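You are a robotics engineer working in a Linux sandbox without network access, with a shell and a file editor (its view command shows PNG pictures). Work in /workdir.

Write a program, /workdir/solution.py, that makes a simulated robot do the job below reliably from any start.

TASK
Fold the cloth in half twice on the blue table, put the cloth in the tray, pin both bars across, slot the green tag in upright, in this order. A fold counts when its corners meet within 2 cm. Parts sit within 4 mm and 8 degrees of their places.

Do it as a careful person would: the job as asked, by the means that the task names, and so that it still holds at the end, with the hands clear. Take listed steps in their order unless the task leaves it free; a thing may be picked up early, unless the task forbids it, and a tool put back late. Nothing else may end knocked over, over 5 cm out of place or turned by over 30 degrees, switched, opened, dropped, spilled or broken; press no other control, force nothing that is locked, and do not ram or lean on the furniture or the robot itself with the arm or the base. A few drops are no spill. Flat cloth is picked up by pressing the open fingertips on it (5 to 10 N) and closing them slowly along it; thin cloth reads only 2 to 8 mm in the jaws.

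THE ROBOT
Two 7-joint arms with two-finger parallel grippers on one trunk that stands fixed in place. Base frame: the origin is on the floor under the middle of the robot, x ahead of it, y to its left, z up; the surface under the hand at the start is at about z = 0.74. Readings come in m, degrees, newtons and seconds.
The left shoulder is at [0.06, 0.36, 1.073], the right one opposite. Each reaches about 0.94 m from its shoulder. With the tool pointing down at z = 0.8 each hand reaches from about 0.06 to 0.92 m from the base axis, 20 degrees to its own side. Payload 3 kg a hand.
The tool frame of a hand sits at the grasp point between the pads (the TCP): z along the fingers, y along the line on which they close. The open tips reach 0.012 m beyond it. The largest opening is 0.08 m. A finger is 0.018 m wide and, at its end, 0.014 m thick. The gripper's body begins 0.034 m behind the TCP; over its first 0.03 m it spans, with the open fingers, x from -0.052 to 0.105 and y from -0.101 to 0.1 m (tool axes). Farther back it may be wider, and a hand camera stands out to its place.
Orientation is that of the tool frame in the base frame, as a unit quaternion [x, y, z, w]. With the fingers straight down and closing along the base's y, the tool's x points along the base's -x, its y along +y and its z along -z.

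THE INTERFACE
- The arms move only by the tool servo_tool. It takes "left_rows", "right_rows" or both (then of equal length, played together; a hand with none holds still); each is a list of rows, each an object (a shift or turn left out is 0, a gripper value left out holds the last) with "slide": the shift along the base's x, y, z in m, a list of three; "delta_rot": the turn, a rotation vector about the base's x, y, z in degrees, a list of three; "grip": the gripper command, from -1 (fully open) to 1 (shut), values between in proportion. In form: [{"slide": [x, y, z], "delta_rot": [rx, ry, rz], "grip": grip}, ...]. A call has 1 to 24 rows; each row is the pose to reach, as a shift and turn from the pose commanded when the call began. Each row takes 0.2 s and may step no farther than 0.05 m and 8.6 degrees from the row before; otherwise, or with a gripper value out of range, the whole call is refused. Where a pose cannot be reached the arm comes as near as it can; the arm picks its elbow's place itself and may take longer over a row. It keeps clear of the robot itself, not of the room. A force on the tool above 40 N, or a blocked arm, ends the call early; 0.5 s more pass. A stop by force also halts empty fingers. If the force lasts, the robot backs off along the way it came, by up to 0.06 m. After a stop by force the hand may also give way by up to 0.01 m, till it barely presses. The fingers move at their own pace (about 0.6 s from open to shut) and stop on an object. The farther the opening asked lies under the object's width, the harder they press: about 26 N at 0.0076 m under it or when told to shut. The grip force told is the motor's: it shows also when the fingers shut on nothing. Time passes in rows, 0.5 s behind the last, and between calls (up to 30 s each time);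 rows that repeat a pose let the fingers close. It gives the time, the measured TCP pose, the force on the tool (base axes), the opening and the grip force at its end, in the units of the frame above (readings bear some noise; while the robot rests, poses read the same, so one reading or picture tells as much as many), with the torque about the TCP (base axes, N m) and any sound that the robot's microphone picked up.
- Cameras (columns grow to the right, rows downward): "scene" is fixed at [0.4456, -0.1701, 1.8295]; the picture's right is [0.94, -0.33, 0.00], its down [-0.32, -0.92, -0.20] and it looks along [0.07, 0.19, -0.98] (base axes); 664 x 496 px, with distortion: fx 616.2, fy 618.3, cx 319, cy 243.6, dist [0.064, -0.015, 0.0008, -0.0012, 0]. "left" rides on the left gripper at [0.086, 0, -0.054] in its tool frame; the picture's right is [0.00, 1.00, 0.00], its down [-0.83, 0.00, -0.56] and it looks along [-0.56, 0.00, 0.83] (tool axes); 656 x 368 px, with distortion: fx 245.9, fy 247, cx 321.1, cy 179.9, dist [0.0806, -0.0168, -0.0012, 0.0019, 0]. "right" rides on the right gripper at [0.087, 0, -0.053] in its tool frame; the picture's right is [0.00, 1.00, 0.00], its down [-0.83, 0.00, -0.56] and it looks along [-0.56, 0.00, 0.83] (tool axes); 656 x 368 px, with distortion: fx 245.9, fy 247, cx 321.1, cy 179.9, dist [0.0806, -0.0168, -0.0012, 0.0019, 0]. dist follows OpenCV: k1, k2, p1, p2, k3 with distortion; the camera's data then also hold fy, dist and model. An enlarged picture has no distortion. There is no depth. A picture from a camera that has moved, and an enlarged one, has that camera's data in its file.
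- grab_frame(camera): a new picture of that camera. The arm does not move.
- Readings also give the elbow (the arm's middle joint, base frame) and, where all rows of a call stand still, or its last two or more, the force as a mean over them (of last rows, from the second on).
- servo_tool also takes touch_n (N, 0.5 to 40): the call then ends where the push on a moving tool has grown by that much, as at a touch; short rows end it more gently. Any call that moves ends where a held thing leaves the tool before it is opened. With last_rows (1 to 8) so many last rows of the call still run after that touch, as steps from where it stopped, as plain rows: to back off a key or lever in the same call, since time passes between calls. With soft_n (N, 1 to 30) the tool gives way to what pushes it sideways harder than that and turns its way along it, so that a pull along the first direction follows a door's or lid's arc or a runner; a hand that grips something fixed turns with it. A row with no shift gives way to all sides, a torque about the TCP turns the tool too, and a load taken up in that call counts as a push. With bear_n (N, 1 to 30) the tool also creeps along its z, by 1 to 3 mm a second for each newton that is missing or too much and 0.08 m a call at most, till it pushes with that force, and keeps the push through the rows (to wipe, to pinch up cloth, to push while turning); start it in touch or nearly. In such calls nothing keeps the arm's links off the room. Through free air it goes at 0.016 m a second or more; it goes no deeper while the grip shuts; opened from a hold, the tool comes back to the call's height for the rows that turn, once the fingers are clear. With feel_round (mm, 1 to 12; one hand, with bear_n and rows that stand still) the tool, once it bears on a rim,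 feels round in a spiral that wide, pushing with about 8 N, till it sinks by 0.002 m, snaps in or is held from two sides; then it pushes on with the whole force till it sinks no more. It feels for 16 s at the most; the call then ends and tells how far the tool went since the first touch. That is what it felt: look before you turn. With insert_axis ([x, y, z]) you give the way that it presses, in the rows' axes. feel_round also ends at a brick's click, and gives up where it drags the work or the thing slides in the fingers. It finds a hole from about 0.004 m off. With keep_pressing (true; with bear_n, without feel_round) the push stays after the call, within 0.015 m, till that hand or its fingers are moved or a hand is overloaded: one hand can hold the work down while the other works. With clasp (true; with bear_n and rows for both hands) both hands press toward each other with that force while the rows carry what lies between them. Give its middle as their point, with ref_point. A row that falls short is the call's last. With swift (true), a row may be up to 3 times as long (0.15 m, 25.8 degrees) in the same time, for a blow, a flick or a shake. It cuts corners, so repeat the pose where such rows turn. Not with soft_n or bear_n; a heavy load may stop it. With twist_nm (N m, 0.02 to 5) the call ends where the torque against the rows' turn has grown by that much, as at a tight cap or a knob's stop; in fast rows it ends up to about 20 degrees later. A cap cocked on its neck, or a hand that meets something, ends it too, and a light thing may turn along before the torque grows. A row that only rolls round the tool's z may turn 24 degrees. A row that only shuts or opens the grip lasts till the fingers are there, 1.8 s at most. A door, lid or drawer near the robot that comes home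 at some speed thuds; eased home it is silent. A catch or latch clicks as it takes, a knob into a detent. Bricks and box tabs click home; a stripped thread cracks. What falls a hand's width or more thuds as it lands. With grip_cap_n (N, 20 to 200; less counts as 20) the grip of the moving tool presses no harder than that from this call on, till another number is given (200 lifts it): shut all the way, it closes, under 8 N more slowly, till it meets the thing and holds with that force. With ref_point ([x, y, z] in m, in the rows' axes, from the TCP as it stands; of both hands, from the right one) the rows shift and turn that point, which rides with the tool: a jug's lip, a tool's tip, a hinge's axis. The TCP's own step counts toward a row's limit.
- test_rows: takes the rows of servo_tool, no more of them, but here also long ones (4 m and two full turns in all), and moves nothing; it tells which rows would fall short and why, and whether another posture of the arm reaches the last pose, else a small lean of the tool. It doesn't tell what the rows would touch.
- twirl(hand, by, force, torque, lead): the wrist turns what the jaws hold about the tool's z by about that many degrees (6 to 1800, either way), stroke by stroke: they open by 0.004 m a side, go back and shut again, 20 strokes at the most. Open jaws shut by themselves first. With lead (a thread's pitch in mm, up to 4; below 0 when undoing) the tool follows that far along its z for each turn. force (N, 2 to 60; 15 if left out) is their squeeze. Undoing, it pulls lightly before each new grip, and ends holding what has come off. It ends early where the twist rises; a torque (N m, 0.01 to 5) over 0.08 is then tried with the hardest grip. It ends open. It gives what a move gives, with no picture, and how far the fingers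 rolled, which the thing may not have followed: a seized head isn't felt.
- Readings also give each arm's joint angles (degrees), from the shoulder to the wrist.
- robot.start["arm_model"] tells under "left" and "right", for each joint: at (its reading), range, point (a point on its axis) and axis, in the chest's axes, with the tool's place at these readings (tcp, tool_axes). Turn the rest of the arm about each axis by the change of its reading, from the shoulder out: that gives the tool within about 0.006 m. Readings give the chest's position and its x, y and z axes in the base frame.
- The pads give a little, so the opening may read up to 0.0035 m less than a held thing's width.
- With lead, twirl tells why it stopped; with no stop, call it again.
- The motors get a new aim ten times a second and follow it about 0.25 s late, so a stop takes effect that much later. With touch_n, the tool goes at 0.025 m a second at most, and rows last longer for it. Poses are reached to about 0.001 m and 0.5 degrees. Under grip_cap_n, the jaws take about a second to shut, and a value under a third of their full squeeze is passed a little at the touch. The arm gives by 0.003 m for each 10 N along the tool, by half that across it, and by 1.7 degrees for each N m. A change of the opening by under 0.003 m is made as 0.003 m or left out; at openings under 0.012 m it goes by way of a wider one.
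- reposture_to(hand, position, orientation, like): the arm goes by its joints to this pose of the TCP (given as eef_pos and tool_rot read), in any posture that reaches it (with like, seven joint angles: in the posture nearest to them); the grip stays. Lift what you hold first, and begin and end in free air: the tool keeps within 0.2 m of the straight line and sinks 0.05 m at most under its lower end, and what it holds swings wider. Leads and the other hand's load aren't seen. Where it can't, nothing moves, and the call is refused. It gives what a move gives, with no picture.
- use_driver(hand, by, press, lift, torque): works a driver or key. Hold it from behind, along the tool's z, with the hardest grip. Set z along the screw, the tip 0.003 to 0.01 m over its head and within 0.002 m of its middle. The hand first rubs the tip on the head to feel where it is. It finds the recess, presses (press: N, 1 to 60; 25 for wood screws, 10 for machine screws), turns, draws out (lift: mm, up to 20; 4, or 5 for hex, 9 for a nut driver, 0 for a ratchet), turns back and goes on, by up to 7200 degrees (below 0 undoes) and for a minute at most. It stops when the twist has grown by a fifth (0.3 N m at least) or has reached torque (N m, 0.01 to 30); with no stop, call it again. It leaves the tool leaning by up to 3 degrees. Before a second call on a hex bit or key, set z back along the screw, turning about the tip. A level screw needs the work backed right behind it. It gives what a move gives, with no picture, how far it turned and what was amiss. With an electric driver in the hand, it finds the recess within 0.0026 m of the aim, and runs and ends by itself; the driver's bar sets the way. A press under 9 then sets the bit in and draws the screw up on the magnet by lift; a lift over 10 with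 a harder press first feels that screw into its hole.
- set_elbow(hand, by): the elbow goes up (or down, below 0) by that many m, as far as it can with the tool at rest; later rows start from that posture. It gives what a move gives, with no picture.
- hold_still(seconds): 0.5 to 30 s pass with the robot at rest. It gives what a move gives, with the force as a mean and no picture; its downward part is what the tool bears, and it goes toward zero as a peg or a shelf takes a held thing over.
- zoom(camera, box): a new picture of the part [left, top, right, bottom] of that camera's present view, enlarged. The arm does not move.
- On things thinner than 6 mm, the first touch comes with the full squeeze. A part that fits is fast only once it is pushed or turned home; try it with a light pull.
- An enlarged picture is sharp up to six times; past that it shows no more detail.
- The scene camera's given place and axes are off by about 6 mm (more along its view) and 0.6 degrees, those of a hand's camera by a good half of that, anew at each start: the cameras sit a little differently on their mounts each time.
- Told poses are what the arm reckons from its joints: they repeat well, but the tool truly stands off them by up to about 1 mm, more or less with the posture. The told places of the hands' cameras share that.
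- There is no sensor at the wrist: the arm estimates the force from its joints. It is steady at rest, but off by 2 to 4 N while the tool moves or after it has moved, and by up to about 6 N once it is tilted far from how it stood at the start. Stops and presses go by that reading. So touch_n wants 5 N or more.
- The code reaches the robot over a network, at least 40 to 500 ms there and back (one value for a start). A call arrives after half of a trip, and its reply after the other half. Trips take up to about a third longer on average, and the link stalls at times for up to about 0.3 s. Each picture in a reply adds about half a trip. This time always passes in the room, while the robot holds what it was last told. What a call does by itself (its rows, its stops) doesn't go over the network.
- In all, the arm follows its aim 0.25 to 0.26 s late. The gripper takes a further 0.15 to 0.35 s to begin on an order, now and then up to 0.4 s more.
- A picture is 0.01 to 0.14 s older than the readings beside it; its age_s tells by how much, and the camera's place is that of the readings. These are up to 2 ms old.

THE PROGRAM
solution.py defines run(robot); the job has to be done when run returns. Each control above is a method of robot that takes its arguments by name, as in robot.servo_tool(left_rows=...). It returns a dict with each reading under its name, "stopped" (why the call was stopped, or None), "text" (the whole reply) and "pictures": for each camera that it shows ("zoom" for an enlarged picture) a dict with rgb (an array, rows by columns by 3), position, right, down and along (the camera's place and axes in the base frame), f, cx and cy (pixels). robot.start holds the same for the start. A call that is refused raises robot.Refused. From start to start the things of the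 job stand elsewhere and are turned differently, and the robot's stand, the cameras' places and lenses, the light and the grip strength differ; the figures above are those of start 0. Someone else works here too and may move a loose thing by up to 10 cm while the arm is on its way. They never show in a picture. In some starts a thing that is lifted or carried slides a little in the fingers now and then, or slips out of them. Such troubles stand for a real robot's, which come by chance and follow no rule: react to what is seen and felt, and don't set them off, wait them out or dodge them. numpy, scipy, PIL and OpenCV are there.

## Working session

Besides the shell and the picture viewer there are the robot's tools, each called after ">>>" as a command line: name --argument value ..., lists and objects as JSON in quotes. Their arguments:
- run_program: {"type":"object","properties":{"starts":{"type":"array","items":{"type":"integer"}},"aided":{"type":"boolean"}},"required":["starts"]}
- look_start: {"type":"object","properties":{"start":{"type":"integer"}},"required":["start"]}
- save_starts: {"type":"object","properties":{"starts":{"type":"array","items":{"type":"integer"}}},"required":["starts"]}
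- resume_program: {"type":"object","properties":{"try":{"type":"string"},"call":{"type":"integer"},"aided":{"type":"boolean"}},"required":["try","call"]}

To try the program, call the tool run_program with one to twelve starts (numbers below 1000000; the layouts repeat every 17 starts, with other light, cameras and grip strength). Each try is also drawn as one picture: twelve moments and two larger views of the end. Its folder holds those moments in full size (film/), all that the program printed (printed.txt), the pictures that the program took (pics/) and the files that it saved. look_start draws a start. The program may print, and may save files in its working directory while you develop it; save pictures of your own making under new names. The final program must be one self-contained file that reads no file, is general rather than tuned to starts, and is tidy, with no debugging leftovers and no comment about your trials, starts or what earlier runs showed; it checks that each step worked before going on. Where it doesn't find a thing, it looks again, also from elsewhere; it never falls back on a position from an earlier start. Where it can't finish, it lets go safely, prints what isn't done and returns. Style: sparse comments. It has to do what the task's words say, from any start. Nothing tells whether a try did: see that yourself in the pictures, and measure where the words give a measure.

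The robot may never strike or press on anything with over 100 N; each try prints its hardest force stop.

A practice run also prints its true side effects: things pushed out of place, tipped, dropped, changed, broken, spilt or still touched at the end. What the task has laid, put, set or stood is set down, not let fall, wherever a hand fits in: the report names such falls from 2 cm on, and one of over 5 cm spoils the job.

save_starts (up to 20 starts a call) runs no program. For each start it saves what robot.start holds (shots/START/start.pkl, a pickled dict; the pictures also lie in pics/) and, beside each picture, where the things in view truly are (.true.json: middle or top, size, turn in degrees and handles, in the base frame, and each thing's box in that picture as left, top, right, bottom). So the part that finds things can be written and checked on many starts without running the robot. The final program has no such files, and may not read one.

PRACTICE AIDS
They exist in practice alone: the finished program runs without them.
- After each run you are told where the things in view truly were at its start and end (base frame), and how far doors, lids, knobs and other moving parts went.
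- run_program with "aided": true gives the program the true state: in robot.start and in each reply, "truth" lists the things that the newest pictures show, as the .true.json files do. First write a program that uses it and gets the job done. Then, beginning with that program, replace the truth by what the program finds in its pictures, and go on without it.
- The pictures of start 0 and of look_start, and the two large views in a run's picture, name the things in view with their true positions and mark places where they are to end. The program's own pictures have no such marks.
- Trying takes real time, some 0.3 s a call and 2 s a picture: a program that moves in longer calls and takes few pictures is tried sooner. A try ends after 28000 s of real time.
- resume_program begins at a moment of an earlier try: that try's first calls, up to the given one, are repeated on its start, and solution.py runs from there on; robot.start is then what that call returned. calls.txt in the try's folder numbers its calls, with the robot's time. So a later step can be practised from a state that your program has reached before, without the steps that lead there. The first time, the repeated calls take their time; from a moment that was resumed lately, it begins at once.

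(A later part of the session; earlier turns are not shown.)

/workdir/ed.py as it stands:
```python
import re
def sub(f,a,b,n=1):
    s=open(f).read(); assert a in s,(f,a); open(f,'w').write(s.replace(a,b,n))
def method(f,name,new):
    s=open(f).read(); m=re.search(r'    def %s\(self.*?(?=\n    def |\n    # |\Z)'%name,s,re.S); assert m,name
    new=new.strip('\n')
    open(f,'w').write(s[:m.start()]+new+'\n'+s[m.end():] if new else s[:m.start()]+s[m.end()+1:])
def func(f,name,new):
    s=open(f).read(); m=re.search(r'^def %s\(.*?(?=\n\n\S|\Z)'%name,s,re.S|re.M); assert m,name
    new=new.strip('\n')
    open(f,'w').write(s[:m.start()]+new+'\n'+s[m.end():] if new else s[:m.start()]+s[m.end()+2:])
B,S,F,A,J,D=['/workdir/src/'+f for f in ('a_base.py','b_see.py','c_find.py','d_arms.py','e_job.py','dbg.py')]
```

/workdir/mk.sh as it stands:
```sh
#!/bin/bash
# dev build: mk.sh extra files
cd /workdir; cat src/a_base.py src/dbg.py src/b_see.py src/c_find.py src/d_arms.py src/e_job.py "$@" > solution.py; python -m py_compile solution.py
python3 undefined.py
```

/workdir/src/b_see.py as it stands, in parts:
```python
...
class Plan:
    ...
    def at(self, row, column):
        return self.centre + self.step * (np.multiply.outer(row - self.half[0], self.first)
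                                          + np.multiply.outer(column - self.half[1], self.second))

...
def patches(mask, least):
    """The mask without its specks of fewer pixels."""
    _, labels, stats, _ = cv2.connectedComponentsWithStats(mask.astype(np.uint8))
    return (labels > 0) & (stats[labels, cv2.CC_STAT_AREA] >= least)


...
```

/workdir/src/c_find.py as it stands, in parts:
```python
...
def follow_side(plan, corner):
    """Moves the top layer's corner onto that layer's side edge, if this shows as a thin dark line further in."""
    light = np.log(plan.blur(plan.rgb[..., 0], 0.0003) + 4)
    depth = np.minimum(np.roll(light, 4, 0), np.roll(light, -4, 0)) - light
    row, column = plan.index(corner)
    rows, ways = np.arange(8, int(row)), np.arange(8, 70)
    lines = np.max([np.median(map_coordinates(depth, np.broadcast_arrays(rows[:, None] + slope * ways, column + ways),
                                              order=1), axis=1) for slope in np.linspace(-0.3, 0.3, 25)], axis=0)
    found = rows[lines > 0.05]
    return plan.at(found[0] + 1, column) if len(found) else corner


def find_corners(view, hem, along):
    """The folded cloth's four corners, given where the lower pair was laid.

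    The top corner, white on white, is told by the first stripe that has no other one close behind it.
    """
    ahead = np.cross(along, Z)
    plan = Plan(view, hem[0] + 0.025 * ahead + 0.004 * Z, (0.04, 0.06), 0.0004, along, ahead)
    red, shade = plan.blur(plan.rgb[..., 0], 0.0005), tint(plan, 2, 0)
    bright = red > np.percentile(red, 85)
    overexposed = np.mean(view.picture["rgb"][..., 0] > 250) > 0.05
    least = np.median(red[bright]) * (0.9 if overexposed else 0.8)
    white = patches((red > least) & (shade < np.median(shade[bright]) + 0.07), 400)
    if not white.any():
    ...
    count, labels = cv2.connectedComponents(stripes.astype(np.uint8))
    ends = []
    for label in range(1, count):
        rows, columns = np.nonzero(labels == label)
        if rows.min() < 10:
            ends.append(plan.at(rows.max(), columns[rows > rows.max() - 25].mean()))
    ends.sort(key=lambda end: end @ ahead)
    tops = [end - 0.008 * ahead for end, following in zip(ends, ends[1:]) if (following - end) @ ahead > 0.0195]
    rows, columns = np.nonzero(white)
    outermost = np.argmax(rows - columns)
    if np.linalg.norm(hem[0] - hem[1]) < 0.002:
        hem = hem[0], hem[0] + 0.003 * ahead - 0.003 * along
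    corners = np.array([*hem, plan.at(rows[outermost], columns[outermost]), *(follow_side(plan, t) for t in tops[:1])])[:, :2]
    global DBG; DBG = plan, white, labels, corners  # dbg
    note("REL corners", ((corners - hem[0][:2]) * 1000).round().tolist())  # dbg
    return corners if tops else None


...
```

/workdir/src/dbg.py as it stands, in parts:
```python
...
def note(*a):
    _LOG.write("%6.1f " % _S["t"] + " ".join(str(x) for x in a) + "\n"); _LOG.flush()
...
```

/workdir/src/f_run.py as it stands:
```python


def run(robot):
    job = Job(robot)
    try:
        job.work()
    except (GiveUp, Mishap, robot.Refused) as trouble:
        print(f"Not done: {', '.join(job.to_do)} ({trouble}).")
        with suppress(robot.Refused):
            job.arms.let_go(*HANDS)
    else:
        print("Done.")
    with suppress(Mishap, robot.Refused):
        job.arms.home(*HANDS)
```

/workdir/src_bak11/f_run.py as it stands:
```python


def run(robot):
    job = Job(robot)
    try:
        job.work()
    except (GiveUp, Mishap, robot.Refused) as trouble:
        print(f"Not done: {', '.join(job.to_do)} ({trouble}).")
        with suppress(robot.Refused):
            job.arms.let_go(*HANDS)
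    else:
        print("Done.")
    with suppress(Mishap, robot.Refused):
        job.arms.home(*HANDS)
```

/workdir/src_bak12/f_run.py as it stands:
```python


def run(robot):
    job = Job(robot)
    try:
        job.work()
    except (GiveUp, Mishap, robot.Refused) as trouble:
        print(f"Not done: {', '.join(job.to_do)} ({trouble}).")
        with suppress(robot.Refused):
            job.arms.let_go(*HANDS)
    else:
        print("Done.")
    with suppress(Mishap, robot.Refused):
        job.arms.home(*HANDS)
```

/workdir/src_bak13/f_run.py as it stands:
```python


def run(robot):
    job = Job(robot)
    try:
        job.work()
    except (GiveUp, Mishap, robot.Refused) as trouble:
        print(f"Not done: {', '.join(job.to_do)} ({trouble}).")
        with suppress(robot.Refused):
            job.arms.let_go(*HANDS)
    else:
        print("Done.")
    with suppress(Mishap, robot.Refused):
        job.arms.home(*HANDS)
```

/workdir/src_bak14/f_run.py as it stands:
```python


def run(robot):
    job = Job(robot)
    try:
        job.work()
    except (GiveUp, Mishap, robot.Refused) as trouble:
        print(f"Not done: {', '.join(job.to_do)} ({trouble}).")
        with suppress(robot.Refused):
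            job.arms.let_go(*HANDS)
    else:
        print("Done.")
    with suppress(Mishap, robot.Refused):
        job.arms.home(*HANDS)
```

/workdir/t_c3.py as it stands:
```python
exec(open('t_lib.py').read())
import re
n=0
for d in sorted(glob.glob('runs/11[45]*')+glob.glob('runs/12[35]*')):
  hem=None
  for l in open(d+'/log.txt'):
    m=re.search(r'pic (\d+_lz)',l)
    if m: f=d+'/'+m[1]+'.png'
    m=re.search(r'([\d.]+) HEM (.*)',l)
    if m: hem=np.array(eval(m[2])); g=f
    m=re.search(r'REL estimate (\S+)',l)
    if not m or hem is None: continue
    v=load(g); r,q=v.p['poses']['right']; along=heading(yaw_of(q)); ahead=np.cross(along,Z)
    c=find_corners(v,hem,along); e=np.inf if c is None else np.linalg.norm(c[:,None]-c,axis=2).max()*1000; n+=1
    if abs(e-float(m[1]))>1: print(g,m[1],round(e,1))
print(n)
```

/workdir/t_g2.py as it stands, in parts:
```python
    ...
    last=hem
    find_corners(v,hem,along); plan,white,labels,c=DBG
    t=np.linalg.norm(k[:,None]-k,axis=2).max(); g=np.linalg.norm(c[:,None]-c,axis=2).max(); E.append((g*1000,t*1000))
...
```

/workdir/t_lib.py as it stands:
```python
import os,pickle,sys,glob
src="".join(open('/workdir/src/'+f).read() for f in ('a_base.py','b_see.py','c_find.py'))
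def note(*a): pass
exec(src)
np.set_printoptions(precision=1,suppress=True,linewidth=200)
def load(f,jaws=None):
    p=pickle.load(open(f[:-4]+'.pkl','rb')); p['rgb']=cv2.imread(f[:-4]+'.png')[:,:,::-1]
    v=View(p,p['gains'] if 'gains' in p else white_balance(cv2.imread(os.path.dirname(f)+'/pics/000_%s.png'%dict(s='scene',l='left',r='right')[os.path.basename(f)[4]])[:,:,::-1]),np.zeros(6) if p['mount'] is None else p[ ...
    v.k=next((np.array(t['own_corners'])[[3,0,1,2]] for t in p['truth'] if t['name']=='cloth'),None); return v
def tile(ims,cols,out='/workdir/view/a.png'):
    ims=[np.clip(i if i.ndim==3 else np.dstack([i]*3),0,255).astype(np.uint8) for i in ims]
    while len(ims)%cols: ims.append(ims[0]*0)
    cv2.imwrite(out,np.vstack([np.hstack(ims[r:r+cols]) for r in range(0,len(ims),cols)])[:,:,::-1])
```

View /workdir/view/a.png

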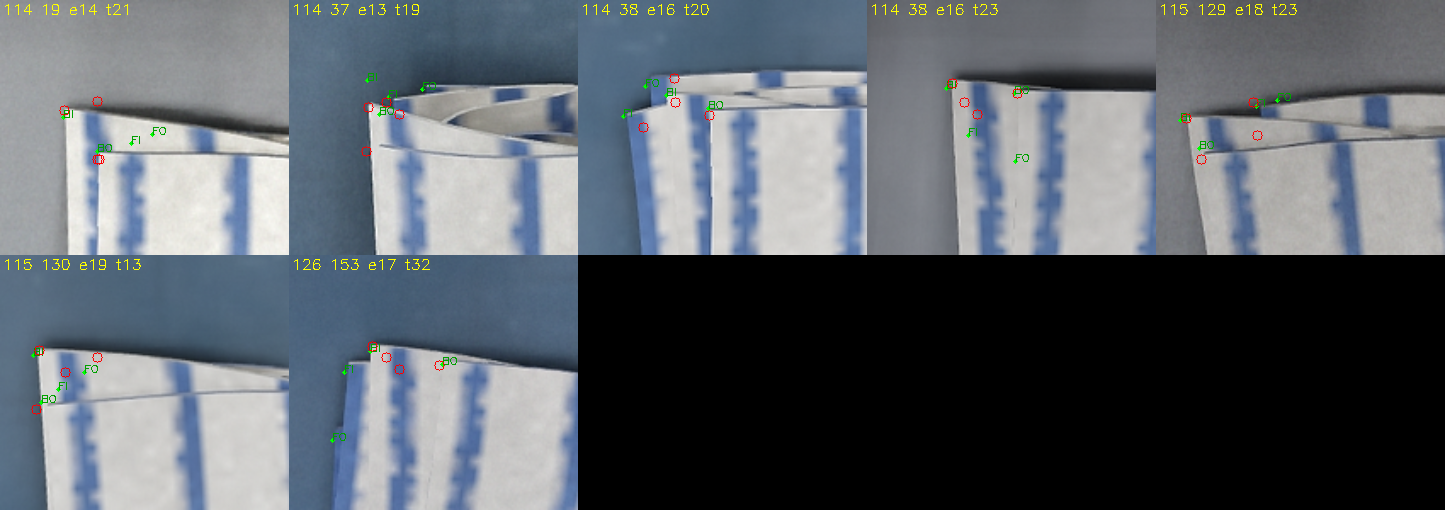

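```bash
cd /workdir && cat > /tmp/e9.py <<'EOF'
from ed import *
sub(F,"plan.at(found[0] + 1, column)","plan.at(found[0] + 4, column)")
sub(F,'''    rows, columns = np.nonzero(white)
    outermost = np.argmax(rows - columns)
    if np.linalg.norm(hem[0] - hem[1]) < 0.002:
        hem = hem[0], hem[0] + 0.003 * ahead - 0.003 * along
    corners = np.array([*hem, plan.at(rows[outermost], columns[outermost]), *(follow_side(plan, t) for t in tops[:1])])[:, :2]
    global DBG; DBG = plan, white, labels, corners  # dbg
    note("REL corners", ((corners - hem[0][:2]) * 1000).round().tolist())  # dbg
    return corners if tops else None
''','''    if not tops:
        return None
    rows, columns = np.nonzero(white)
    outermost = np.argmax(rows - columns)
    margin = patches(shade > np.median(shade[:, :20]) + 0.15, 150)[60:90]
    edge = plan.at(0, np.median((margin | white[60:90]).argmax(1)))
    if edge @ ahead < plan.at(0, np.median(white[60:90].argmax(1))) @ ahead - 0.002:
        note("  hem moved", round((edge @ ahead - min(hem @ ahead)) * 1000, 1))  # dbg
        hem = hem + np.clip(edge @ ahead - min(hem @ ahead), -0.012, 0.012) * ahead
    if np.linalg.norm(hem[0] - hem[1]) < 0.002:
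        hem = hem[0], hem[0] + 0.003 * ahead - 0.003 * along
    corners = np.array([*hem, plan.at(rows[outermost], columns[outermost]), follow_side(plan, tops[0])])[:, :2]
    global DBG; DBG = plan, white, labels, corners  # dbg
    note("REL corners", ((corners - hem[0][:2]) * 1000).round().tolist())  # dbg
    return corners
''')
sub(F,'''    The top corner, white on white, is told by the first stripe that has no other one close behind it.
''','''    The top corner, white on white, is told by the first stripe that has no other one close behind it. A lower hem
    that sticks out shows as a blue margin; a lower corner that was hidden is taken to lie a little further in.
''')
EOF
PYTHONPATH=. python3 /tmp/e9.py; sed -i 's/    find_corners(v,hem,along); plan/    if find_corners(v,hem,along) is None: print("none",f); continue\n    plan/' t_g2.py; python3 t_g2.py 113 114 115 122 126; python3 t_c3.py | sed 's/runs.//;s/_start/ /;s/_lz.png//' | grep "^12[35]" | tr '\n' ';'
```

```text
48 -1.3786026575698183 2.948522220215279 silent 7 false 0
123 138/051 14.1 18.5;123 139/026 13.9 11.2;123 139/034 14.4 16.6;123 139/035 14.0 15.7;123 140/025 12.9 18.0;123 143/026 16.2 15.1;123 144/026 7.7 9.5;123 145/024 11.1 9.8;123 146/025 13.7 12.7;123 147/030 24.8 27.7;123 147/036 19.8 27.0;125 148/033 24.6 12.5;125 149/024 15.6 13.3;125 149/032 19.2 16.6;125 150/024 11.1 12.1;125 150/032 15.7 13.7;125 150/033 16.3 14.1;125 151/043 10.1 26.0;125 152/024 16.6 14.4;125 153/024 16.0 14.7;125 155/036 19.2 22.2;
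```

```bash
cd /workdir && ./mk.sh src/f_run.py; cp -r src src_bak15
```

```text
undefined: {}
unknown attrs: set()
```

>>> run_program --starts '[156,157,158,159,160,161,162,163,164]'

```text
start 156: the program ran to its end; ended at 624 s after 359 calls; force stops 0; side effects: none; picture: runs/127_start156/film.png
truly, at the start (base frame, m): cloth middle [0.554, -0.097, 0.741], its own corners [[0.432, 0.098, 0.741], [0.409, -0.261, 0.742], [0.667, -0.287, 0.741], [0.691, 0.072, 0.741]], 100% lying open; blue table top [0.699, 0.365, 0.74], turned -90.0 degrees; tray top [0.595, 0.265, 0.744], turned -90.0 degrees; keeper bar middle [0.845, -0.051, 0.748], turned 90.0 degrees; keeper bar middle [0.786, -0.096, 0.748], turned -88.0 degrees; green tag middle [0.755, 0.08, 0.78], turned -90.0 degrees; tray middle [0.589, 0.265, 0.767], turned -90.0 degrees; binding roll middle [0.51, 0.465, 0.756], turned 90.0 degrees; swatch pad middle [0.65, 0.465, 0.752], turned -180.0 degrees; red tag middle [0.815, 0.08, 0.78], turned -90.0 degrees
truly, at the end (base frame, m): cloth middle [0.596, 0.25, 0.749], its own corners [[0.508, 0.317, 0.748], [0.512, 0.317, 0.747], [0.515, 0.313, 0.745], [0.524, 0.313, 0.75]], 27% lying open; blue table top [0.699, 0.365, 0.74], turned -90.0 degrees; tray top [0.595, 0.262, 0.744], turned -90.0 degrees; keeper bar middle [0.645, 0.261, 0.783], turned 90.0 degrees; keeper bar middle [0.546, 0.262, 0.783], turned -90.0 degrees; green tag middle [0.46, 0.262, 0.779], turned -90.0 degrees; binding roll middle [0.51, 0.465, 0.756], turned 90.0 degrees; brown mailer right front ear middle [0.478, 0.632, 0.741], turned to -0.0 degrees (shut 90.0, open 0.0); blue t-shirt middle [0.514, -0.694, 0.786], its own corners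 (two of the hem, then the upper outer ends) [[0.612, -0.736, 0.742], [0.58, -0.718, 0.741], [0.611, -0.654, 0.77], [0.61, -0.668, 0.744]], the middle of its top edge [0.455, -0.673, 0.819], 13% lying open; brown mailer right inner wall middle [0.57, 0.564, 0.741], turned to 0.0 degrees (shut 90.0, open 0.0); brown mailer right wall top middle [0.57, 0.595, 0.741], turned to 0.0 degrees (shut 90.0, open 0.0); brown mailer right outer wall middle [0.57, 0.628, 0.741], turned to 0.0 degrees (shut 90.0, open 0.0); swatch pad middle [0.65, 0.465, 0.752], turned -180.0 degrees; brown mailer right back ear middle [0.662, 0.632, 0.741], turned to 0.0 degrees (shut 90.0, open 0.0); tray middle [0.589, 0.263, 0.767], turned -90.0 degrees; brown mailer middle [0.57, 0.76, 0.741], turned -90.0 degrees
truly, parts that move: brown mailer right front ear turns from 90 (shut) to 0 (open) degrees: -0 at the start, -0 to -0 on the way, -0 at the end; brown mailer right inner wall turns from 90 (shut) to 0 (open) degrees: 0 at the start, 0 to 0 on the way, 0 at the end; brown mailer right wall top turns from 90 (shut) to 0 (open) degrees: 0 at the start, 0 to 0 on the way, 0 at the end; brown mailer right outer wall turns from 90 (shut) to 0 (open) degrees: 0 at the start, 0 to 0 on the way, 0 at the end; brown mailer right back ear turns from 90 (shut) to 0 (open) degrees: 0 at the start, 0 to 0 on the way, 0 at the end
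Done.

start 157: the program ran to its end; ended at 439 s after 247 calls; force stops 0; side effects: none; picture: runs/127_start157/film.png
truly, at the start (base frame, m): cloth middle [0.523, -0.036, 0.741], its own corners [[0.398, 0.158, 0.741], [0.38, -0.202, 0.742], [0.639, -0.224, 0.741], [0.657, 0.135, 0.741]], 100% lying open; blue table top [0.649, 0.415, 0.74], turned -90.0 degrees; tray top [0.545, 0.315, 0.744], turned -90.0 degrees; keeper bar middle [0.705, -0.045, 0.748], turned -92.0 degrees; keeper bar middle [0.76, -0.064, 0.748], turned -92.0 degrees; green tag middle [0.705, 0.13, 0.78], turned -90.0 degrees; tray middle [0.539, 0.315, 0.767], turned -90.0 degrees; swatch pad middle [0.6, 0.515, 0.752], turned -180.0 degrees; leaflet middle [0.843, 0.425, 0.873], turned -90.0 degrees; red tag middle [0.765, 0.13, 0.78], turned -90.0 degrees; binding roll middle [0.46, 0.515, 0.756], turned 90.0 degrees; brown mailer right inner wall middle [0.52, 0.614, 0.741], turned to 0.0 degrees (shut 90.0, open 0.0); brown mailer right wall top middle [0.52, 0.645, 0.741], turned to 0.0 degrees (shut 90.0, open 0.0)
truly, at the end (base frame, m): cloth middle [0.552, 0.3, 0.749], its own corners [[0.468, 0.369, 0.748], [0.47, 0.365, 0.746], [0.467, 0.36, 0.745], [0.482, 0.366, 0.75]], 27% lying open; blue table top [0.649, 0.415, 0.74], turned -90.0 degrees; tray top [0.545, 0.317, 0.744], turned -90.0 degrees; keeper bar middle [0.495, 0.316, 0.783], turned -91.0 degrees; keeper bar middle [0.595, 0.318, 0.783], turned -91.0 degrees; green tag middle [0.41, 0.318, 0.779], turned -90.0 degrees; binding roll middle [0.46, 0.515, 0.756], turned 90.0 degrees; blue t-shirt middle [0.464, -0.644, 0.786], its own corners (two of the hem, then the upper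 outer ends) [[0.562, -0.686, 0.742], [0.53, -0.668, 0.741], [0.561, -0.604, 0.77], [0.56, -0.618, 0.744]], the middle of its top edge [0.405, -0.623, 0.819], 13% lying open; brown mailer right inner wall middle [0.52, 0.614, 0.741], turned to 0.0 degrees (shut 90.0, open 0.0); swatch pad middle [0.6, 0.515, 0.752], turned -180.0 degrees; brown mailer right wall top middle [0.52, 0.645, 0.741], turned to 0.0 degrees (shut 90.0, open 0.0); brown mailer right front ear middle [0.428, 0.682, 0.741], turned to -0.0 degrees (shut 90.0, open 0.0); brown mailer right outer wall middle [0.52, 0.678, 0.741], turned to 0.0 degrees (shut 90.0, open 0.0); tray middle [0.539, 0.317, 0.767], turned -90.0 degrees; brown mailer right back ear middle [0.611, 0.682, 0.741], turned to 0.0 degrees (shut 90.0, open 0.0); brown mailer middle [0.52, 0.81, 0.741], turned -90.0 degrees
truly, parts that move: brown mailer right inner wall turns from 90 (shut) to 0 (open) degrees: 0 at the start, 0 to 0 on the way, 0 at the end; brown mailer right wall top turns from 90 (shut) to 0 (open) degrees: 0 at the start, 0 to 0 on the way, 0 at the end; brown mailer right outer wall turns from 90 (shut) to 0 (open) degrees: 0 at the start, 0 to 0 on the way, 0 at the end; brown mailer right back ear turns from 90 (shut) to 0 (open) degrees: 0 at the start, 0 to 0 on the way, 0 at the end; brown mailer right front ear turns from 90 (shut) to 0 (open) degrees: -0 at the start, -0 to -0 on the way, -0 at the end
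Done.

start 158: the program ran to its end; ended at 431 s after 230 calls; force stops 0; side effects: none; picture: runs/127_start158/film.png
truly, at the start (base frame, m): cloth middle [0.53, -0.029, 0.741], its own corners [[0.395, 0.158, 0.741], [0.396, -0.202, 0.742], [0.656, -0.211, 0.741], [0.655, 0.149, 0.741]], 100% lying open; blue table top [0.649, 0.415, 0.74], turned -90.0 degrees; tray top [0.545, 0.315, 0.744], turned -90.0 degrees; keeper bar middle [0.704, -0.103, 0.748], turned -91.0 degrees; keeper bar middle [0.796, -0.103, 0.748], turned 71.0 degrees; green tag middle [0.705, 0.13, 0.78], turned -90.0 degrees; tray middle [0.539, 0.315, 0.767], turned -90.0 degrees; binding roll middle [0.46, 0.515, 0.756], turned 90.0 degrees; swatch pad middle [0.6, 0.515, 0.752], turned -180.0 degrees; leaflet middle [0.843, 0.425, 0.873], turned -90.0 degrees; red tag middle [0.765, 0.13, 0.78], turned -90.0 degrees; brown mailer right inner wall middle [0.52, 0.613, 0.741], turned to 0.0 degrees (shut 90.0, open 0.0)
truly, at the end (base frame, m): cloth middle [0.479, -0.003, 0.756], its own corners [[0.537, 0.095, 0.741], [0.446, 0.072, 0.742], [0.489, 0.054, 0.741], [0.524, 0.06, 0.742]], 20% lying open; blue table top [0.649, 0.415, 0.74], turned -90.0 degrees; tray top [0.545, 0.315, 0.744], turned -90.0 degrees; keeper bar middle [0.485, 0.267, 0.774], turned -95.0 degrees; keeper bar middle [0.796, -0.103, 0.748], turned 71.0 degrees; green tag middle [0.705, 0.13, 0.78], turned -90.0 degrees; binding roll middle [0.46, 0.515, 0.756], turned 90.0 degrees; blue t-shirt middle [0.464, -0.644, 0.786], its own corners (two of the hem, then the upper outer ends) [[0.562, -0.687, 0.742], [0.53, -0.668, 0.741], [0.561, -0.605, 0.77], [0.559, -0.618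, 0.744]], the middle of its top edge [0.405, -0.623, 0.819], 13% lying open; brown mailer right inner wall middle [0.52, 0.613, 0.741], turned to 0.0 degrees (shut 90.0, open 0.0); swatch pad middle [0.6, 0.515, 0.752], turned -180.0 degrees; brown mailer right wall top middle [0.52, 0.645, 0.741], turned to 0.0 degrees (shut 90.0, open 0.0); brown mailer right front ear middle [0.428, 0.682, 0.741], turned to -0.0 degrees (shut 90.0, open 0.0); brown mailer right outer wall middle [0.52, 0.677, 0.741], turned to 0.0 degrees (shut 90.0, open 0.0); tray middle [0.539, 0.315, 0.767], turned -90.0 degrees; brown mailer right back ear middle [0.612, 0.682, 0.741], turned to 0.0 degrees (shut 90.0, open 0.0); brown mailer front wall middle [0.427, 0.81, 0.741], turned to 0.0 degrees (shut 90.0, open 0.0)
truly, parts that move: brown mailer right inner wall turns from 90 (shut) to 0 (open) degrees: 0 at the start, 0 to 0 on the way, 0 at the end; brown mailer right wall top turns from 90 (shut) to 0 (open) degrees: 0 at the start, 0 to 0 on the way, 0 at the end; brown mailer right front ear turns from 90 (shut) to 0 (open) degrees: -0 at the start, -0 to -0 on the way, -0 at the end; brown mailer right outer wall turns from 90 (shut) to 0 (open) degrees: 0 at the start, 0 to 0 on the way, 0 at the end; brown mailer right back ear turns from 90 (shut) to 0 (open) degrees: 0 at the start, 0 to 0 on the way, 0 at the end; brown mailer front wall turns from 90 (shut) to 0 (open) degrees: 0 at the start, 0 to 0 on the way, 0 at the end
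Not done: put it in the tray, pin both bars, slot the green tag (the hem is not seen where it was laid).

start 159: the program ran to its end; ended at 428 s after 239 calls; force stops 0; side effects: none; picture: runs/127_start159/film.png
truly, at the start (base frame, m): cloth middle [0.506, -0.116, 0.741], its own corners [[0.37, 0.07, 0.741], [0.373, -0.29, 0.742], [0.633, -0.297, 0.741], [0.63, 0.062, 0.741]], 100% lying open; blue table top [0.649, 0.315, 0.74], turned -90.0 degrees; tray top [0.545, 0.215, 0.744], turned -90.0 degrees; keeper bar middle [0.694, -0.161, 0.748], turned -91.0 degrees; keeper bar middle [0.815, -0.198, 0.748], turned -94.0 degrees; green tag middle [0.705, 0.03, 0.78], turned -90.0 degrees; tray middle [0.539, 0.215, 0.767], turned -90.0 degrees; leaflet middle [0.843, 0.325, 0.873], turned -90.0 degrees; swatch pad middle [0.6, 0.415, 0.752], turned -180.0 degrees; red tag middle [0.765, 0.03, 0.78], turned -90.0 degrees; binding roll middle [0.46, 0.415, 0.756], turned 90.0 degrees; brown mailer right inner wall middle [0.52, 0.514, 0.741], turned to 0.0 degrees (shut 90.0, open 0.0); label roll middle [0.89, -0.205, 0.76], turned 90.0 degrees; label roll middle [0.898, -0.28, 0.76], turned 90.0 degrees; label roll middle [0.898, -0.13, 0.76], turned 90.0 degrees; brown mailer right wall top middle [0.52, 0.545, 0.741], turned to 0.0 degrees (shut 90.0, open 0.0)
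truly, at the end (base frame, m): cloth middle [0.554, 0.207, 0.749], its own corners [[0.469, 0.269, 0.748], [0.468, 0.271, 0.747], [0.467, 0.269, 0.745], [0.477, 0.261, 0.75]], 28% lying open; blue table top [0.649, 0.315, 0.74], turned -90.0 degrees; tray top [0.545, 0.215, 0.744], turned -90.0 degrees; keeper bar middle [0.494, 0.214, 0.783], turned -90.0 degrees; keeper bar middle [0.594, 0.214, 0.783], turned -90.0 degrees; green tag middle [0.409, 0.213, 0.779], turned -89.0 degrees; binding roll middle [0.46, 0.415, 0.756], turned 90.0 degrees; brown mailer right front ear middle [0.428, 0.582, 0.741], turned to -0.0 degrees (shut 90.0, open 0.0); brown mailer right inner wall middle [0.52, 0.514, 0.741], turned to 0.0 degrees (shut 90.0, open 0.0); brown mailer right wall top middle [0.52, 0.545, 0.741], turned to 0.0 degrees (shut 90.0, open 0.0); brown mailer right outer wall middle [0.52, 0.578, 0.741], turned to 0.0 degrees (shut 90.0, open 0.0); swatch pad middle [0.6, 0.415, 0.752], turned -180.0 degrees; blue t-shirt middle [0.464, -0.744, 0.786], its own corners (two of the hem, then the upper outer ends) [[0.562, -0.786, 0.742], [0.53, -0.768, 0.741], [0.561, -0.704, 0.77], [0.56, -0.718, 0.744]], the middle of its top edge [0.405, -0.723, 0.819], 13% lying open; brown mailer front wall middle [0.427, 0.71, 0.741], turned to 0.0 degrees (shut 90.0, open 0.0); brown mailer right back ear middle [0.612, 0.582, 0.741], turned to 0.0 degrees (shut 90.0, open 0.0); brown mailer middle [0.52, 0.71, 0.741], turned -90.0 degrees
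truly, parts that move: brown mailer right inner wall turns from 90 (shut) to 0 (open) degrees: 0 at the start, 0 to 0 on the way, 0 at the end; brown mailer right wall top turns from 90 (shut) to 0 (open) degrees: 0 at the start, 0 to 0 on the way, 0 at the end; brown mailer right outer wall turns from 90 (shut) to 0 (open) degrees: 0 at the start, 0 to 0 on the way, 0 at the end; brown mailer right back ear turns from 90 (shut) to 0 (open) degrees: 0 at the start, 0 to 0 on the way, 0 at the end; brown mailer back wall turns from 90 (shut) to 0 (open) degrees: -0 at the start, -0 to -0 on the way, -0 at the end; brown mailer right lid wing turns from 90 (shut) to 0 (open) degrees: 0 at the start, 0 to 0 on the way, 0 at the end; brown mailer right front ear turns from 90 (shut) to 0 (open) degrees: -0 at the start, -0 to -0 on the way, -0 at the end; brown mailer front wall turns from 90 (shut) to 0 (open) degrees: 0 at the start, 0 to 0 on the way, 0 at the end
Done.

start 160: the program ran to its end; ended at 584 s after 351 calls; force stops 0; side effects: none; picture: runs/127_start160/film.png
truly, at the start (base frame, m): cloth middle [0.512, -0.065, 0.741], its own corners [[0.366, 0.113, 0.741], [0.389, -0.246, 0.742], [0.649, -0.239, 0.741], [0.626, 0.12, 0.741]], 100% lying open; blue table top [0.649, 0.365, 0.74], turned -90.0 degrees; tray top [0.545, 0.265, 0.744], turned -90.0 degrees; keeper bar middle [0.821, -0.1, 0.748], turned -89.0 degrees; keeper bar middle [0.696, -0.148, 0.748], turned -88.0 degrees; green tag middle [0.705, 0.08, 0.78], turned -90.0 degrees; tray middle [0.539, 0.265, 0.767], turned -90.0 degrees; red tag middle [0.765, 0.08, 0.78], turned -90.0 degrees; swatch pad middle [0.6, 0.465, 0.752], turned -180.0 degrees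; binding roll middle [0.46, 0.465, 0.756], turned 90.0 degrees; leaflet middle [0.843, 0.375, 0.873], turned -90.0 degrees; brown mailer right inner wall middle [0.52, 0.563, 0.741], turned to 0.0 degrees (shut 90.0, open 0.0)
truly, at the end (base frame, m): cloth middle [0.56, 0.262, 0.748], its own corners [[0.473, 0.326, 0.748], [0.471, 0.323, 0.747], [0.471, 0.32, 0.745], [0.485, 0.322, 0.75]], 27% lying open; blue table top [0.649, 0.365, 0.74], turned -90.0 degrees; tray top [0.548, 0.278, 0.744], turned -87.0 degrees; keeper bar middle [0.582, 0.089, 0.769], turned -88.0 degrees; keeper bar middle [0.499, 0.274, 0.783], turned -87.0 degrees; green tag middle [0.705, 0.08, 0.78], turned -90.0 degrees; binding roll middle [0.46, 0.465, 0.756], turned 90.0 degrees; brown mailer right inner wall middle [0.52, 0.563, 0.741], turned to 0.0 degrees (shut 90.0, open 0.0); blue t-shirt middle [0.464, -0.694, 0.786], its own corners (two of the hem, then the upper outer ends) [[0.562, -0.737, 0.742], [0.53, -0.718, 0.741], [0.561, -0.655, 0.77], [0.559, -0.668, 0.744]], the middle of its top edge [0.405, -0.673, 0.819], 13% lying open; brown mailer right front ear middle [0.428, 0.632, 0.741], turned to -0.0 degrees (shut 90.0, open 0.0); brown mailer right wall top middle [0.52, 0.595, 0.741], turned to 0.0 degrees (shut 90.0, open 0.0); brown mailer right outer wall middle [0.52, 0.627, 0.741], turned to 0.0 degrees (shut 90.0, open 0.0); swatch pad middle [0.6, 0.465, 0.752], turned -180.0 degrees; brown mailer right back ear middle [0.612, 0.632, 0.741], turned to 0.0 degrees (shut 90.0, open 0.0); tray middle [0.543, 0.278, 0.767], turned -87.0 degrees; brown mailer front wall middle [0.427, 0.76, 0.741], turned to 0.0 degrees (shut 90.0, open 0.0)
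truly, parts that move: brown mailer right inner wall turns from 90 (shut) to 0 (open) degrees: 0 at the start, 0 to 0 on the way, 0 at the end; brown mailer right front ear turns from 90 (shut) to 0 (open) degrees: -0 at the start, -0 to -0 on the way, -0 at the end; brown mailer right wall top turns from 90 (shut) to 0 (open) degrees: 0 at the start, 0 to 0 on the way, 0 at the end; brown mailer right outer wall turns from 90 (shut) to 0 (open) degrees: 0 at the start, 0 to 0 on the way, 0 at the end; brown mailer right back ear turns from 90 (shut) to 0 (open) degrees: 0 at the start, 0 to 0 on the way, 0 at the end; brown mailer front wall turns from 90 (shut) to 0 (open) degrees: 0 at the start, 0 to 0 on the way, 0 at the end
Not done: pin both bars, slot the green tag (the bar was missed).

start 161: the program ran to its end; ended at 434 s after 236 calls; force stops 0; side effects: none; picture: runs/127_start161/film.png
truly, at the start (base frame, m): cloth middle [0.508, -0.187, 0.741], its own corners [[0.381, 0.005, 0.741], [0.367, -0.355, 0.742], [0.626, -0.373, 0.741], [0.64, -0.014, 0.741]], 100% lying open; blue table top [0.649, 0.265, 0.74], turned -90.0 degrees; tray top [0.545, 0.165, 0.744], turned -90.0 degrees; keeper bar middle [0.807, -0.222, 0.748], turned -88.0 degrees; keeper bar middle [0.74, -0.225, 0.748], turned -100.0 degrees; green tag middle [0.705, -0.02, 0.78], turned -90.0 degrees; tray middle [0.539, 0.165, 0.767], turned -90.0 degrees; swatch pad middle [0.6, 0.365, 0.752], turned -180.0 degrees; red tag middle [0.765, -0.02, 0.78], turned -90.0 degrees; binding roll middle [0.46, 0.365, 0.756], turned 90.0 degrees; leaflet middle [0.843, 0.275, 0.873], turned -90.0 degrees; brown mailer right inner wall middle [0.52,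 0.464, 0.741], turned to 0.0 degrees (shut 90.0, open 0.0); brown mailer right wall top middle [0.52, 0.495, 0.741], turned to 0.0 degrees (shut 90.0, open 0.0)
truly, at the end (base frame, m): cloth middle [0.556, 0.169, 0.749], its own corners [[0.468, 0.234, 0.747], [0.475, 0.236, 0.747], [0.483, 0.243, 0.745], [0.487, 0.234, 0.75]], 27% lying open; blue table top [0.649, 0.265, 0.74], turned -90.0 degrees; tray top [0.545, 0.165, 0.744], turned -90.0 degrees; keeper bar middle [0.595, 0.165, 0.783], turned -90.0 degrees; keeper bar middle [0.496, 0.165, 0.783], turned -90.0 degrees; green tag middle [0.41, 0.165, 0.779], turned -90.0 degrees; brown mailer right front ear middle [0.428, 0.532, 0.741], turned to -0.0 degrees (shut 90.0, open 0.0); brown mailer right wall top middle [0.52, 0.495, 0.741], turned to 0.0 degrees (shut 90.0, open 0.0); brown mailer right outer wall middle [0.52, 0.528, 0.741], turned to 0.0 degrees (shut 90.0, open 0.0); brown mailer right inner wall middle [0.52, 0.464, 0.741], turned to 0.0 degrees (shut 90.0, open 0.0); binding roll middle [0.46, 0.365, 0.756], turned 90.0 degrees; brown mailer front wall middle [0.427, 0.66, 0.741], turned to 0.0 degrees (shut 90.0, open 0.0); brown mailer middle [0.52, 0.66, 0.741], turned -90.0 degrees; brown mailer right back ear middle [0.612, 0.532, 0.741], turned to 0.0 degrees (shut 90.0, open 0.0); swatch pad middle [0.6, 0.365, 0.752], turned -180.0 degrees; brown mailer back wall middle [0.613, 0.66, 0.741], turned to -0.0 degrees (shut 90.0, open 0.0)
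truly, parts that move: brown mailer right inner wall turns from 90 (shut) to 0 (open) degrees: 0 at the start, 0 to 0 on the way, 0 at the end; brown mailer right wall top turns from 90 (shut) to 0 (open) degrees: 0 at the start, 0 to 0 on the way, 0 at the end; brown mailer right front ear turns from 90 (shut) to 0 (open) degrees: -0 at the start, -0 to -0 on the way, -0 at the end; brown mailer right outer wall turns from 90 (shut) to 0 (open) degrees: 0 at the start, 0 to 0 on the way, 0 at the end; brown mailer front wall turns from 90 (shut) to 0 (open) degrees: 0 at the start, 0 to 0 on the way, 0 at the end; brown mailer right back ear turns from 90 (shut) to 0 (open) degrees: 0 at the start, 0 to 0 on the way, 0 at the end; brown mailer back wall turns from 90 (shut) to 0 (open) degrees: -0 at the start, -0 to -0 on the way, -0 at the end
Done.

start 162: the program ran to its end; ended at 519 s after 282 calls; force stops 0; side effects: none; picture: runs/127_start162/film.png
truly, at the start (base frame, m): cloth middle [0.566, -0.136, 0.741], its own corners [[0.44, 0.057, 0.741], [0.424, -0.303, 0.742], [0.683, -0.323, 0.741], [0.699, 0.036, 0.741]], 100% lying open; blue table top [0.699, 0.315, 0.74], turned -90.0 degrees; tray top [0.595, 0.215, 0.744], turned -90.0 degrees; keeper bar middle [0.76, -0.179, 0.748], turned -87.0 degrees; keeper bar middle [0.876, -0.097, 0.748], turned -90.0 degrees; green tag middle [0.755, 0.03, 0.78], turned -90.0 degrees; tray middle [0.589, 0.215, 0.767], turned -90.0 degrees; binding roll middle [0.51, 0.415, 0.756], turned 90.0 degrees; swatch pad middle [0.65, 0.415, 0.752], turned -180.0 degrees; brown mailer right inner wall middle [0.57, 0.514, 0.741], turned to 0.0 degrees (shut 90.0, open 0.0); label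 roll middle [0.948, -0.28, 0.76], turned 90.0 degrees; label roll middle [0.94, -0.205, 0.76], turned 90.0 degrees; brown mailer right wall top middle [0.57, 0.545, 0.741], turned to 0.0 degrees (shut 90.0, open 0.0)
truly, at the end (base frame, m): cloth middle [0.602, 0.207, 0.75], its own corners [[0.514, 0.27, 0.748], [0.521, 0.273, 0.748], [0.519, 0.268, 0.745], [0.528, 0.268, 0.75]], 26% lying open; blue table top [0.699, 0.315, 0.74], turned -90.0 degrees; tray top [0.595, 0.215, 0.744], turned -90.0 degrees; keeper bar middle [0.546, 0.214, 0.783], turned -90.0 degrees; keeper bar middle [0.646, 0.215, 0.783], turned -90.0 degrees; green tag middle [0.46, 0.214, 0.779], turned -90.0 degrees; binding roll middle [0.51, 0.415, 0.756], turned 90.0 degrees; brown mailer right front ear middle [0.478, 0.582, 0.741], turned to -0.0 degrees (shut 90.0, open 0.0); brown mailer right inner wall middle [0.57, 0.514, 0.741], turned to 0.0 degrees (shut 90.0, open 0.0); brown mailer right wall top middle [0.57, 0.545, 0.741], turned to 0.0 degrees (shut 90.0, open 0.0); brown mailer right outer wall middle [0.57, 0.578, 0.741], turned to 0.0 degrees (shut 90.0, open 0.0); blue t-shirt middle [0.514, -0.744, 0.786], its own corners (two of the hem, then the upper outer ends) [[0.612, -0.786, 0.742], [0.58, -0.768, 0.741], [0.611, -0.704, 0.77], [0.61, -0.718, 0.744]], the middle of its top edge [0.455, -0.723, 0.819], 13% lying open; brown mailer front wall middle [0.477, 0.71, 0.741], turned to 0.0 degrees (shut 90.0, open 0.0); swatch pad middle [0.65, 0.415, 0.752], turned -180.0 degrees; brown mailer right back ear middle [0.662, 0.582, 0.741], turned to 0.0 degrees (shut 90.0, open 0.0); brown mailer middle [0.57, 0.71, 0.741], turned -90.0 degrees
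truly, parts that move: brown mailer right inner wall turns from 90 (shut) to 0 (open) degrees: 0 at the start, 0 to 0 on the way, 0 at the end; brown mailer right wall top turns from 90 (shut) to 0 (open) degrees: 0 at the start, 0 to 0 on the way, 0 at the end; brown mailer right front ear turns from 90 (shut) to 0 (open) degrees: -0 at the start, -0 to -0 on the way, -0 at the end; brown mailer right outer wall turns from 90 (shut) to 0 (open) degrees: 0 at the start, 0 to 0 on the way, 0 at the end; brown mailer front wall turns from 90 (shut) to 0 (open) degrees: 0 at the start, 0 to 0 on the way, 0 at the end; brown mailer right back ear turns from 90 (shut) to 0 (open) degrees: 0 at the start, 0 to 0 on the way, 0 at the end; brown mailer back wall turns from 90 (shut) to 0 (open) degrees: -0 at the start, -0 to -0 on the way, -0 at the end
Done.

start 163: the program ran to its end; ended at 507 s after 242 calls; force stops 0; side effects: none; picture: runs/127_start163/film.png
truly, at the start (base frame, m): cloth middle [0.568, -0.076, 0.741], its own corners [[0.423, 0.103, 0.741], [0.443, -0.256, 0.742], [0.704, -0.25, 0.741], [0.684, 0.108, 0.741]], 100% lying open; blue table top [0.699, 0.365, 0.74], turned -90.0 degrees; tray top [0.595, 0.265, 0.744], turned -90.0 degrees; keeper bar middle [0.739, -0.153, 0.748], turned -88.0 degrees; keeper bar middle [0.849, -0.006, 0.748], turned -92.0 degrees; green tag middle [0.755, 0.08, 0.78], turned -90.0 degrees; blue t-shirt middle [0.514, -0.694, 0.786], its own corners (two of the hem, then the upper outer ends) [[0.612, -0.736, 0.742], [0.58, -0.718, 0.741], [0.611, -0.654, 0.77], [0.61, -0.668, 0.744]], the middle of its top edge [0.455, -0.673, 0.819], 13% lying open; tray middle [0.589, 0.265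, 0.767], turned -90.0 degrees; binding roll middle [0.51, 0.465, 0.756], turned 90.0 degrees; swatch pad middle [0.65, 0.465, 0.752], turned -180.0 degrees; red tag middle [0.815, 0.08, 0.78], turned -90.0 degrees; leaflet middle [0.893, 0.375, 0.873], turned -90.0 degrees; brown mailer right inner wall middle [0.57, 0.564, 0.741], turned to 0.0 degrees (shut 90.0, open 0.0)
truly, at the end (base frame, m): cloth middle [0.603, 0.25, 0.753], its own corners [[0.515, 0.312, 0.747], [0.522, 0.314, 0.747], [0.521, 0.311, 0.745], [0.527, 0.308, 0.75]], 25% lying open; blue table top [0.699, 0.365, 0.74], turned -90.0 degrees; tray top [0.595, 0.265, 0.744], turned -90.0 degrees; keeper bar middle [0.545, 0.266, 0.783], turned -90.0 degrees; keeper bar middle [0.645, 0.266, 0.783], turned -90.0 degrees; green tag middle [0.459, 0.264, 0.779], turned -89.0 degrees; binding roll middle [0.51, 0.465, 0.756], turned 90.0 degrees; brown mailer right front ear middle [0.478, 0.632, 0.741], turned to -0.0 degrees (shut 90.0, open 0.0); blue t-shirt middle [0.514, -0.694, 0.786], its own corners (two of the hem, then the upper outer ends) [[0.612, -0.736, 0.742], [0.58, -0.718, 0.741], [0.611, -0.654, 0.77], [0.61, -0.668, 0.744]], the middle of its top edge [0.455, -0.673, 0.819], 13% lying open; brown mailer right inner wall middle [0.57, 0.564, 0.741], turned to 0.0 degrees (shut 90.0, open 0.0); brown mailer right wall top middle [0.57, 0.595, 0.741], turned to 0.0 degrees (shut 90.0, open 0.0); brown mailer right outer wall middle [0.57, 0.628, 0.741], turned to 0.0 degrees (shut 90.0, open 0.0); swatch pad middle [0.65, 0.465, 0.752], turned -180.0 degrees; brown mailer front wall middle [0.477, 0.76, 0.741], turned to 0.0 degrees (shut 90.0, open 0.0); brown mailer right back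 ear middle [0.662, 0.632, 0.741], turned to 0.0 degrees (shut 90.0, open 0.0); tray middle [0.589, 0.265, 0.767], turned -90.0 degrees
truly, parts that move: brown mailer right inner wall turns from 90 (shut) to 0 (open) degrees: 0 at the start, 0 to 0 on the way, 0 at the end; brown mailer right front ear turns from 90 (shut) to 0 (open) degrees: -0 at the start, -0 to -0 on the way, -0 at the end; brown mailer right wall top turns from 90 (shut) to 0 (open) degrees: 0 at the start, 0 to 0 on the way, 0 at the end; brown mailer right outer wall turns from 90 (shut) to 0 (open) degrees: 0 at the start, 0 to 0 on the way, 0 at the end; brown mailer right back ear turns from 90 (shut) to 0 (open) degrees: 0 at the start, 0 to 0 on the way, 0 at the end; brown mailer front wall turns from 90 (shut) to 0 (open) degrees: 0 at the start, 0 to 0 on the way, 0 at the end
Done.

start 164: the program ran to its end; ended at 462 s after 257 calls; force stops 0; side effects: none; picture: runs/127_start164/film.png
truly, at the start (base frame, m): cloth middle [0.546, -0.108, 0.741], its own corners [[0.408, 0.076, 0.741], [0.415, -0.284, 0.742], [0.675, -0.287, 0.741], [0.668, 0.072, 0.741]], 100% lying open; blue table top [0.699, 0.365, 0.74], turned -90.0 degrees; tray top [0.595, 0.265, 0.744], turned -90.0 degrees; keeper bar middle [0.747, -0.086, 0.748], turned -95.0 degrees; keeper bar middle [0.883, -0.171, 0.748], turned 90.0 degrees; green tag middle [0.755, 0.08, 0.78], turned -90.0 degrees; tray middle [0.589, 0.265, 0.767], turned -90.0 degrees; swatch pad middle [0.65, 0.465, 0.752], turned -180.0 degrees; binding roll middle [0.51, 0.465, 0.756], turned 90.0 degrees; leaflet middle [0.893, 0.375, 0.873], turned -90.0 degrees; brown mailer right inner wall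 middle [0.57, 0.564, 0.741], turned to 0.0 degrees (shut 90.0, open 0.0); red tag middle [0.815, 0.08, 0.78], turned -90.0 degrees; brown mailer right wall top middle [0.57, 0.595, 0.741], turned to 0.0 degrees (shut 90.0, open 0.0); label roll middle [0.948, -0.23, 0.76], turned 90.0 degrees
truly, at the end (base frame, m): cloth middle [0.601, 0.26, 0.749], its own corners [[0.517, 0.328, 0.748], [0.517, 0.325, 0.746], [0.519, 0.326, 0.745], [0.526, 0.321, 0.75]], 26% lying open; blue table top [0.699, 0.365, 0.74], turned -90.0 degrees; tray top [0.595, 0.265, 0.744], turned -90.0 degrees; keeper bar middle [0.545, 0.265, 0.783], turned -90.0 degrees; keeper bar middle [0.644, 0.265, 0.783], turned 90.0 degrees; green tag middle [0.46, 0.264, 0.779], turned -90.0 degrees; binding roll middle [0.51, 0.465, 0.756], turned 90.0 degrees; brown mailer right front ear middle [0.478, 0.632, 0.741], turned to -0.0 degrees (shut 90.0, open 0.0); blue t-shirt middle [0.514, -0.694, 0.786], its own corners (two of the hem, then the upper outer ends) [[0.612, -0.736, 0.742], [0.58, -0.718, 0.741], [0.611, -0.654, 0.77], [0.61, -0.668, 0.744]], the middle of its top edge [0.455, -0.673, 0.819], 13% lying open; brown mailer right inner wall middle [0.57, 0.564, 0.741], turned to 0.0 degrees (shut 90.0, open 0.0); brown mailer right wall top middle [0.57, 0.595, 0.741], turned to 0.0 degrees (shut 90.0, open 0.0); brown mailer right outer wall middle [0.57, 0.628, 0.741], turned to 0.0 degrees (shut 90.0, open 0.0); swatch pad middle [0.65, 0.465, 0.752], turned -180.0 degrees; brown mailer right back ear middle [0.662, 0.632, 0.741], turned to 0.0 degrees (shut 90.0, open 0.0); tray middle [0.589, 0.265, 0.767], turned -90.0 degrees; brown mailer middle [0.57, 0.76, 0.741], turned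 -90.0 degrees
truly, parts that move: brown mailer right inner wall turns from 90 (shut) to 0 (open) degrees: 0 at the start, 0 to 0 on the way, 0 at the end; brown mailer right wall top turns from 90 (shut) to 0 (open) degrees: 0 at the start, 0 to 0 on the way, 0 at the end; brown mailer right front ear turns from 90 (shut) to 0 (open) degrees: -0 at the start, -0 to -0 on the way, -0 at the end; brown mailer right outer wall turns from 90 (shut) to 0 (open) degrees: 0 at the start, 0 to 0 on the way, 0 at the end; brown mailer front wall turns from 90 (shut) to 0 (open) degrees: 0 at the start, 0 to 0 on the way, 0 at the end; brown mailer right back ear turns from 90 (shut) to 0 (open) degrees: 0 at the start, 0 to 0 on the way, 0 at the end
Done.
```

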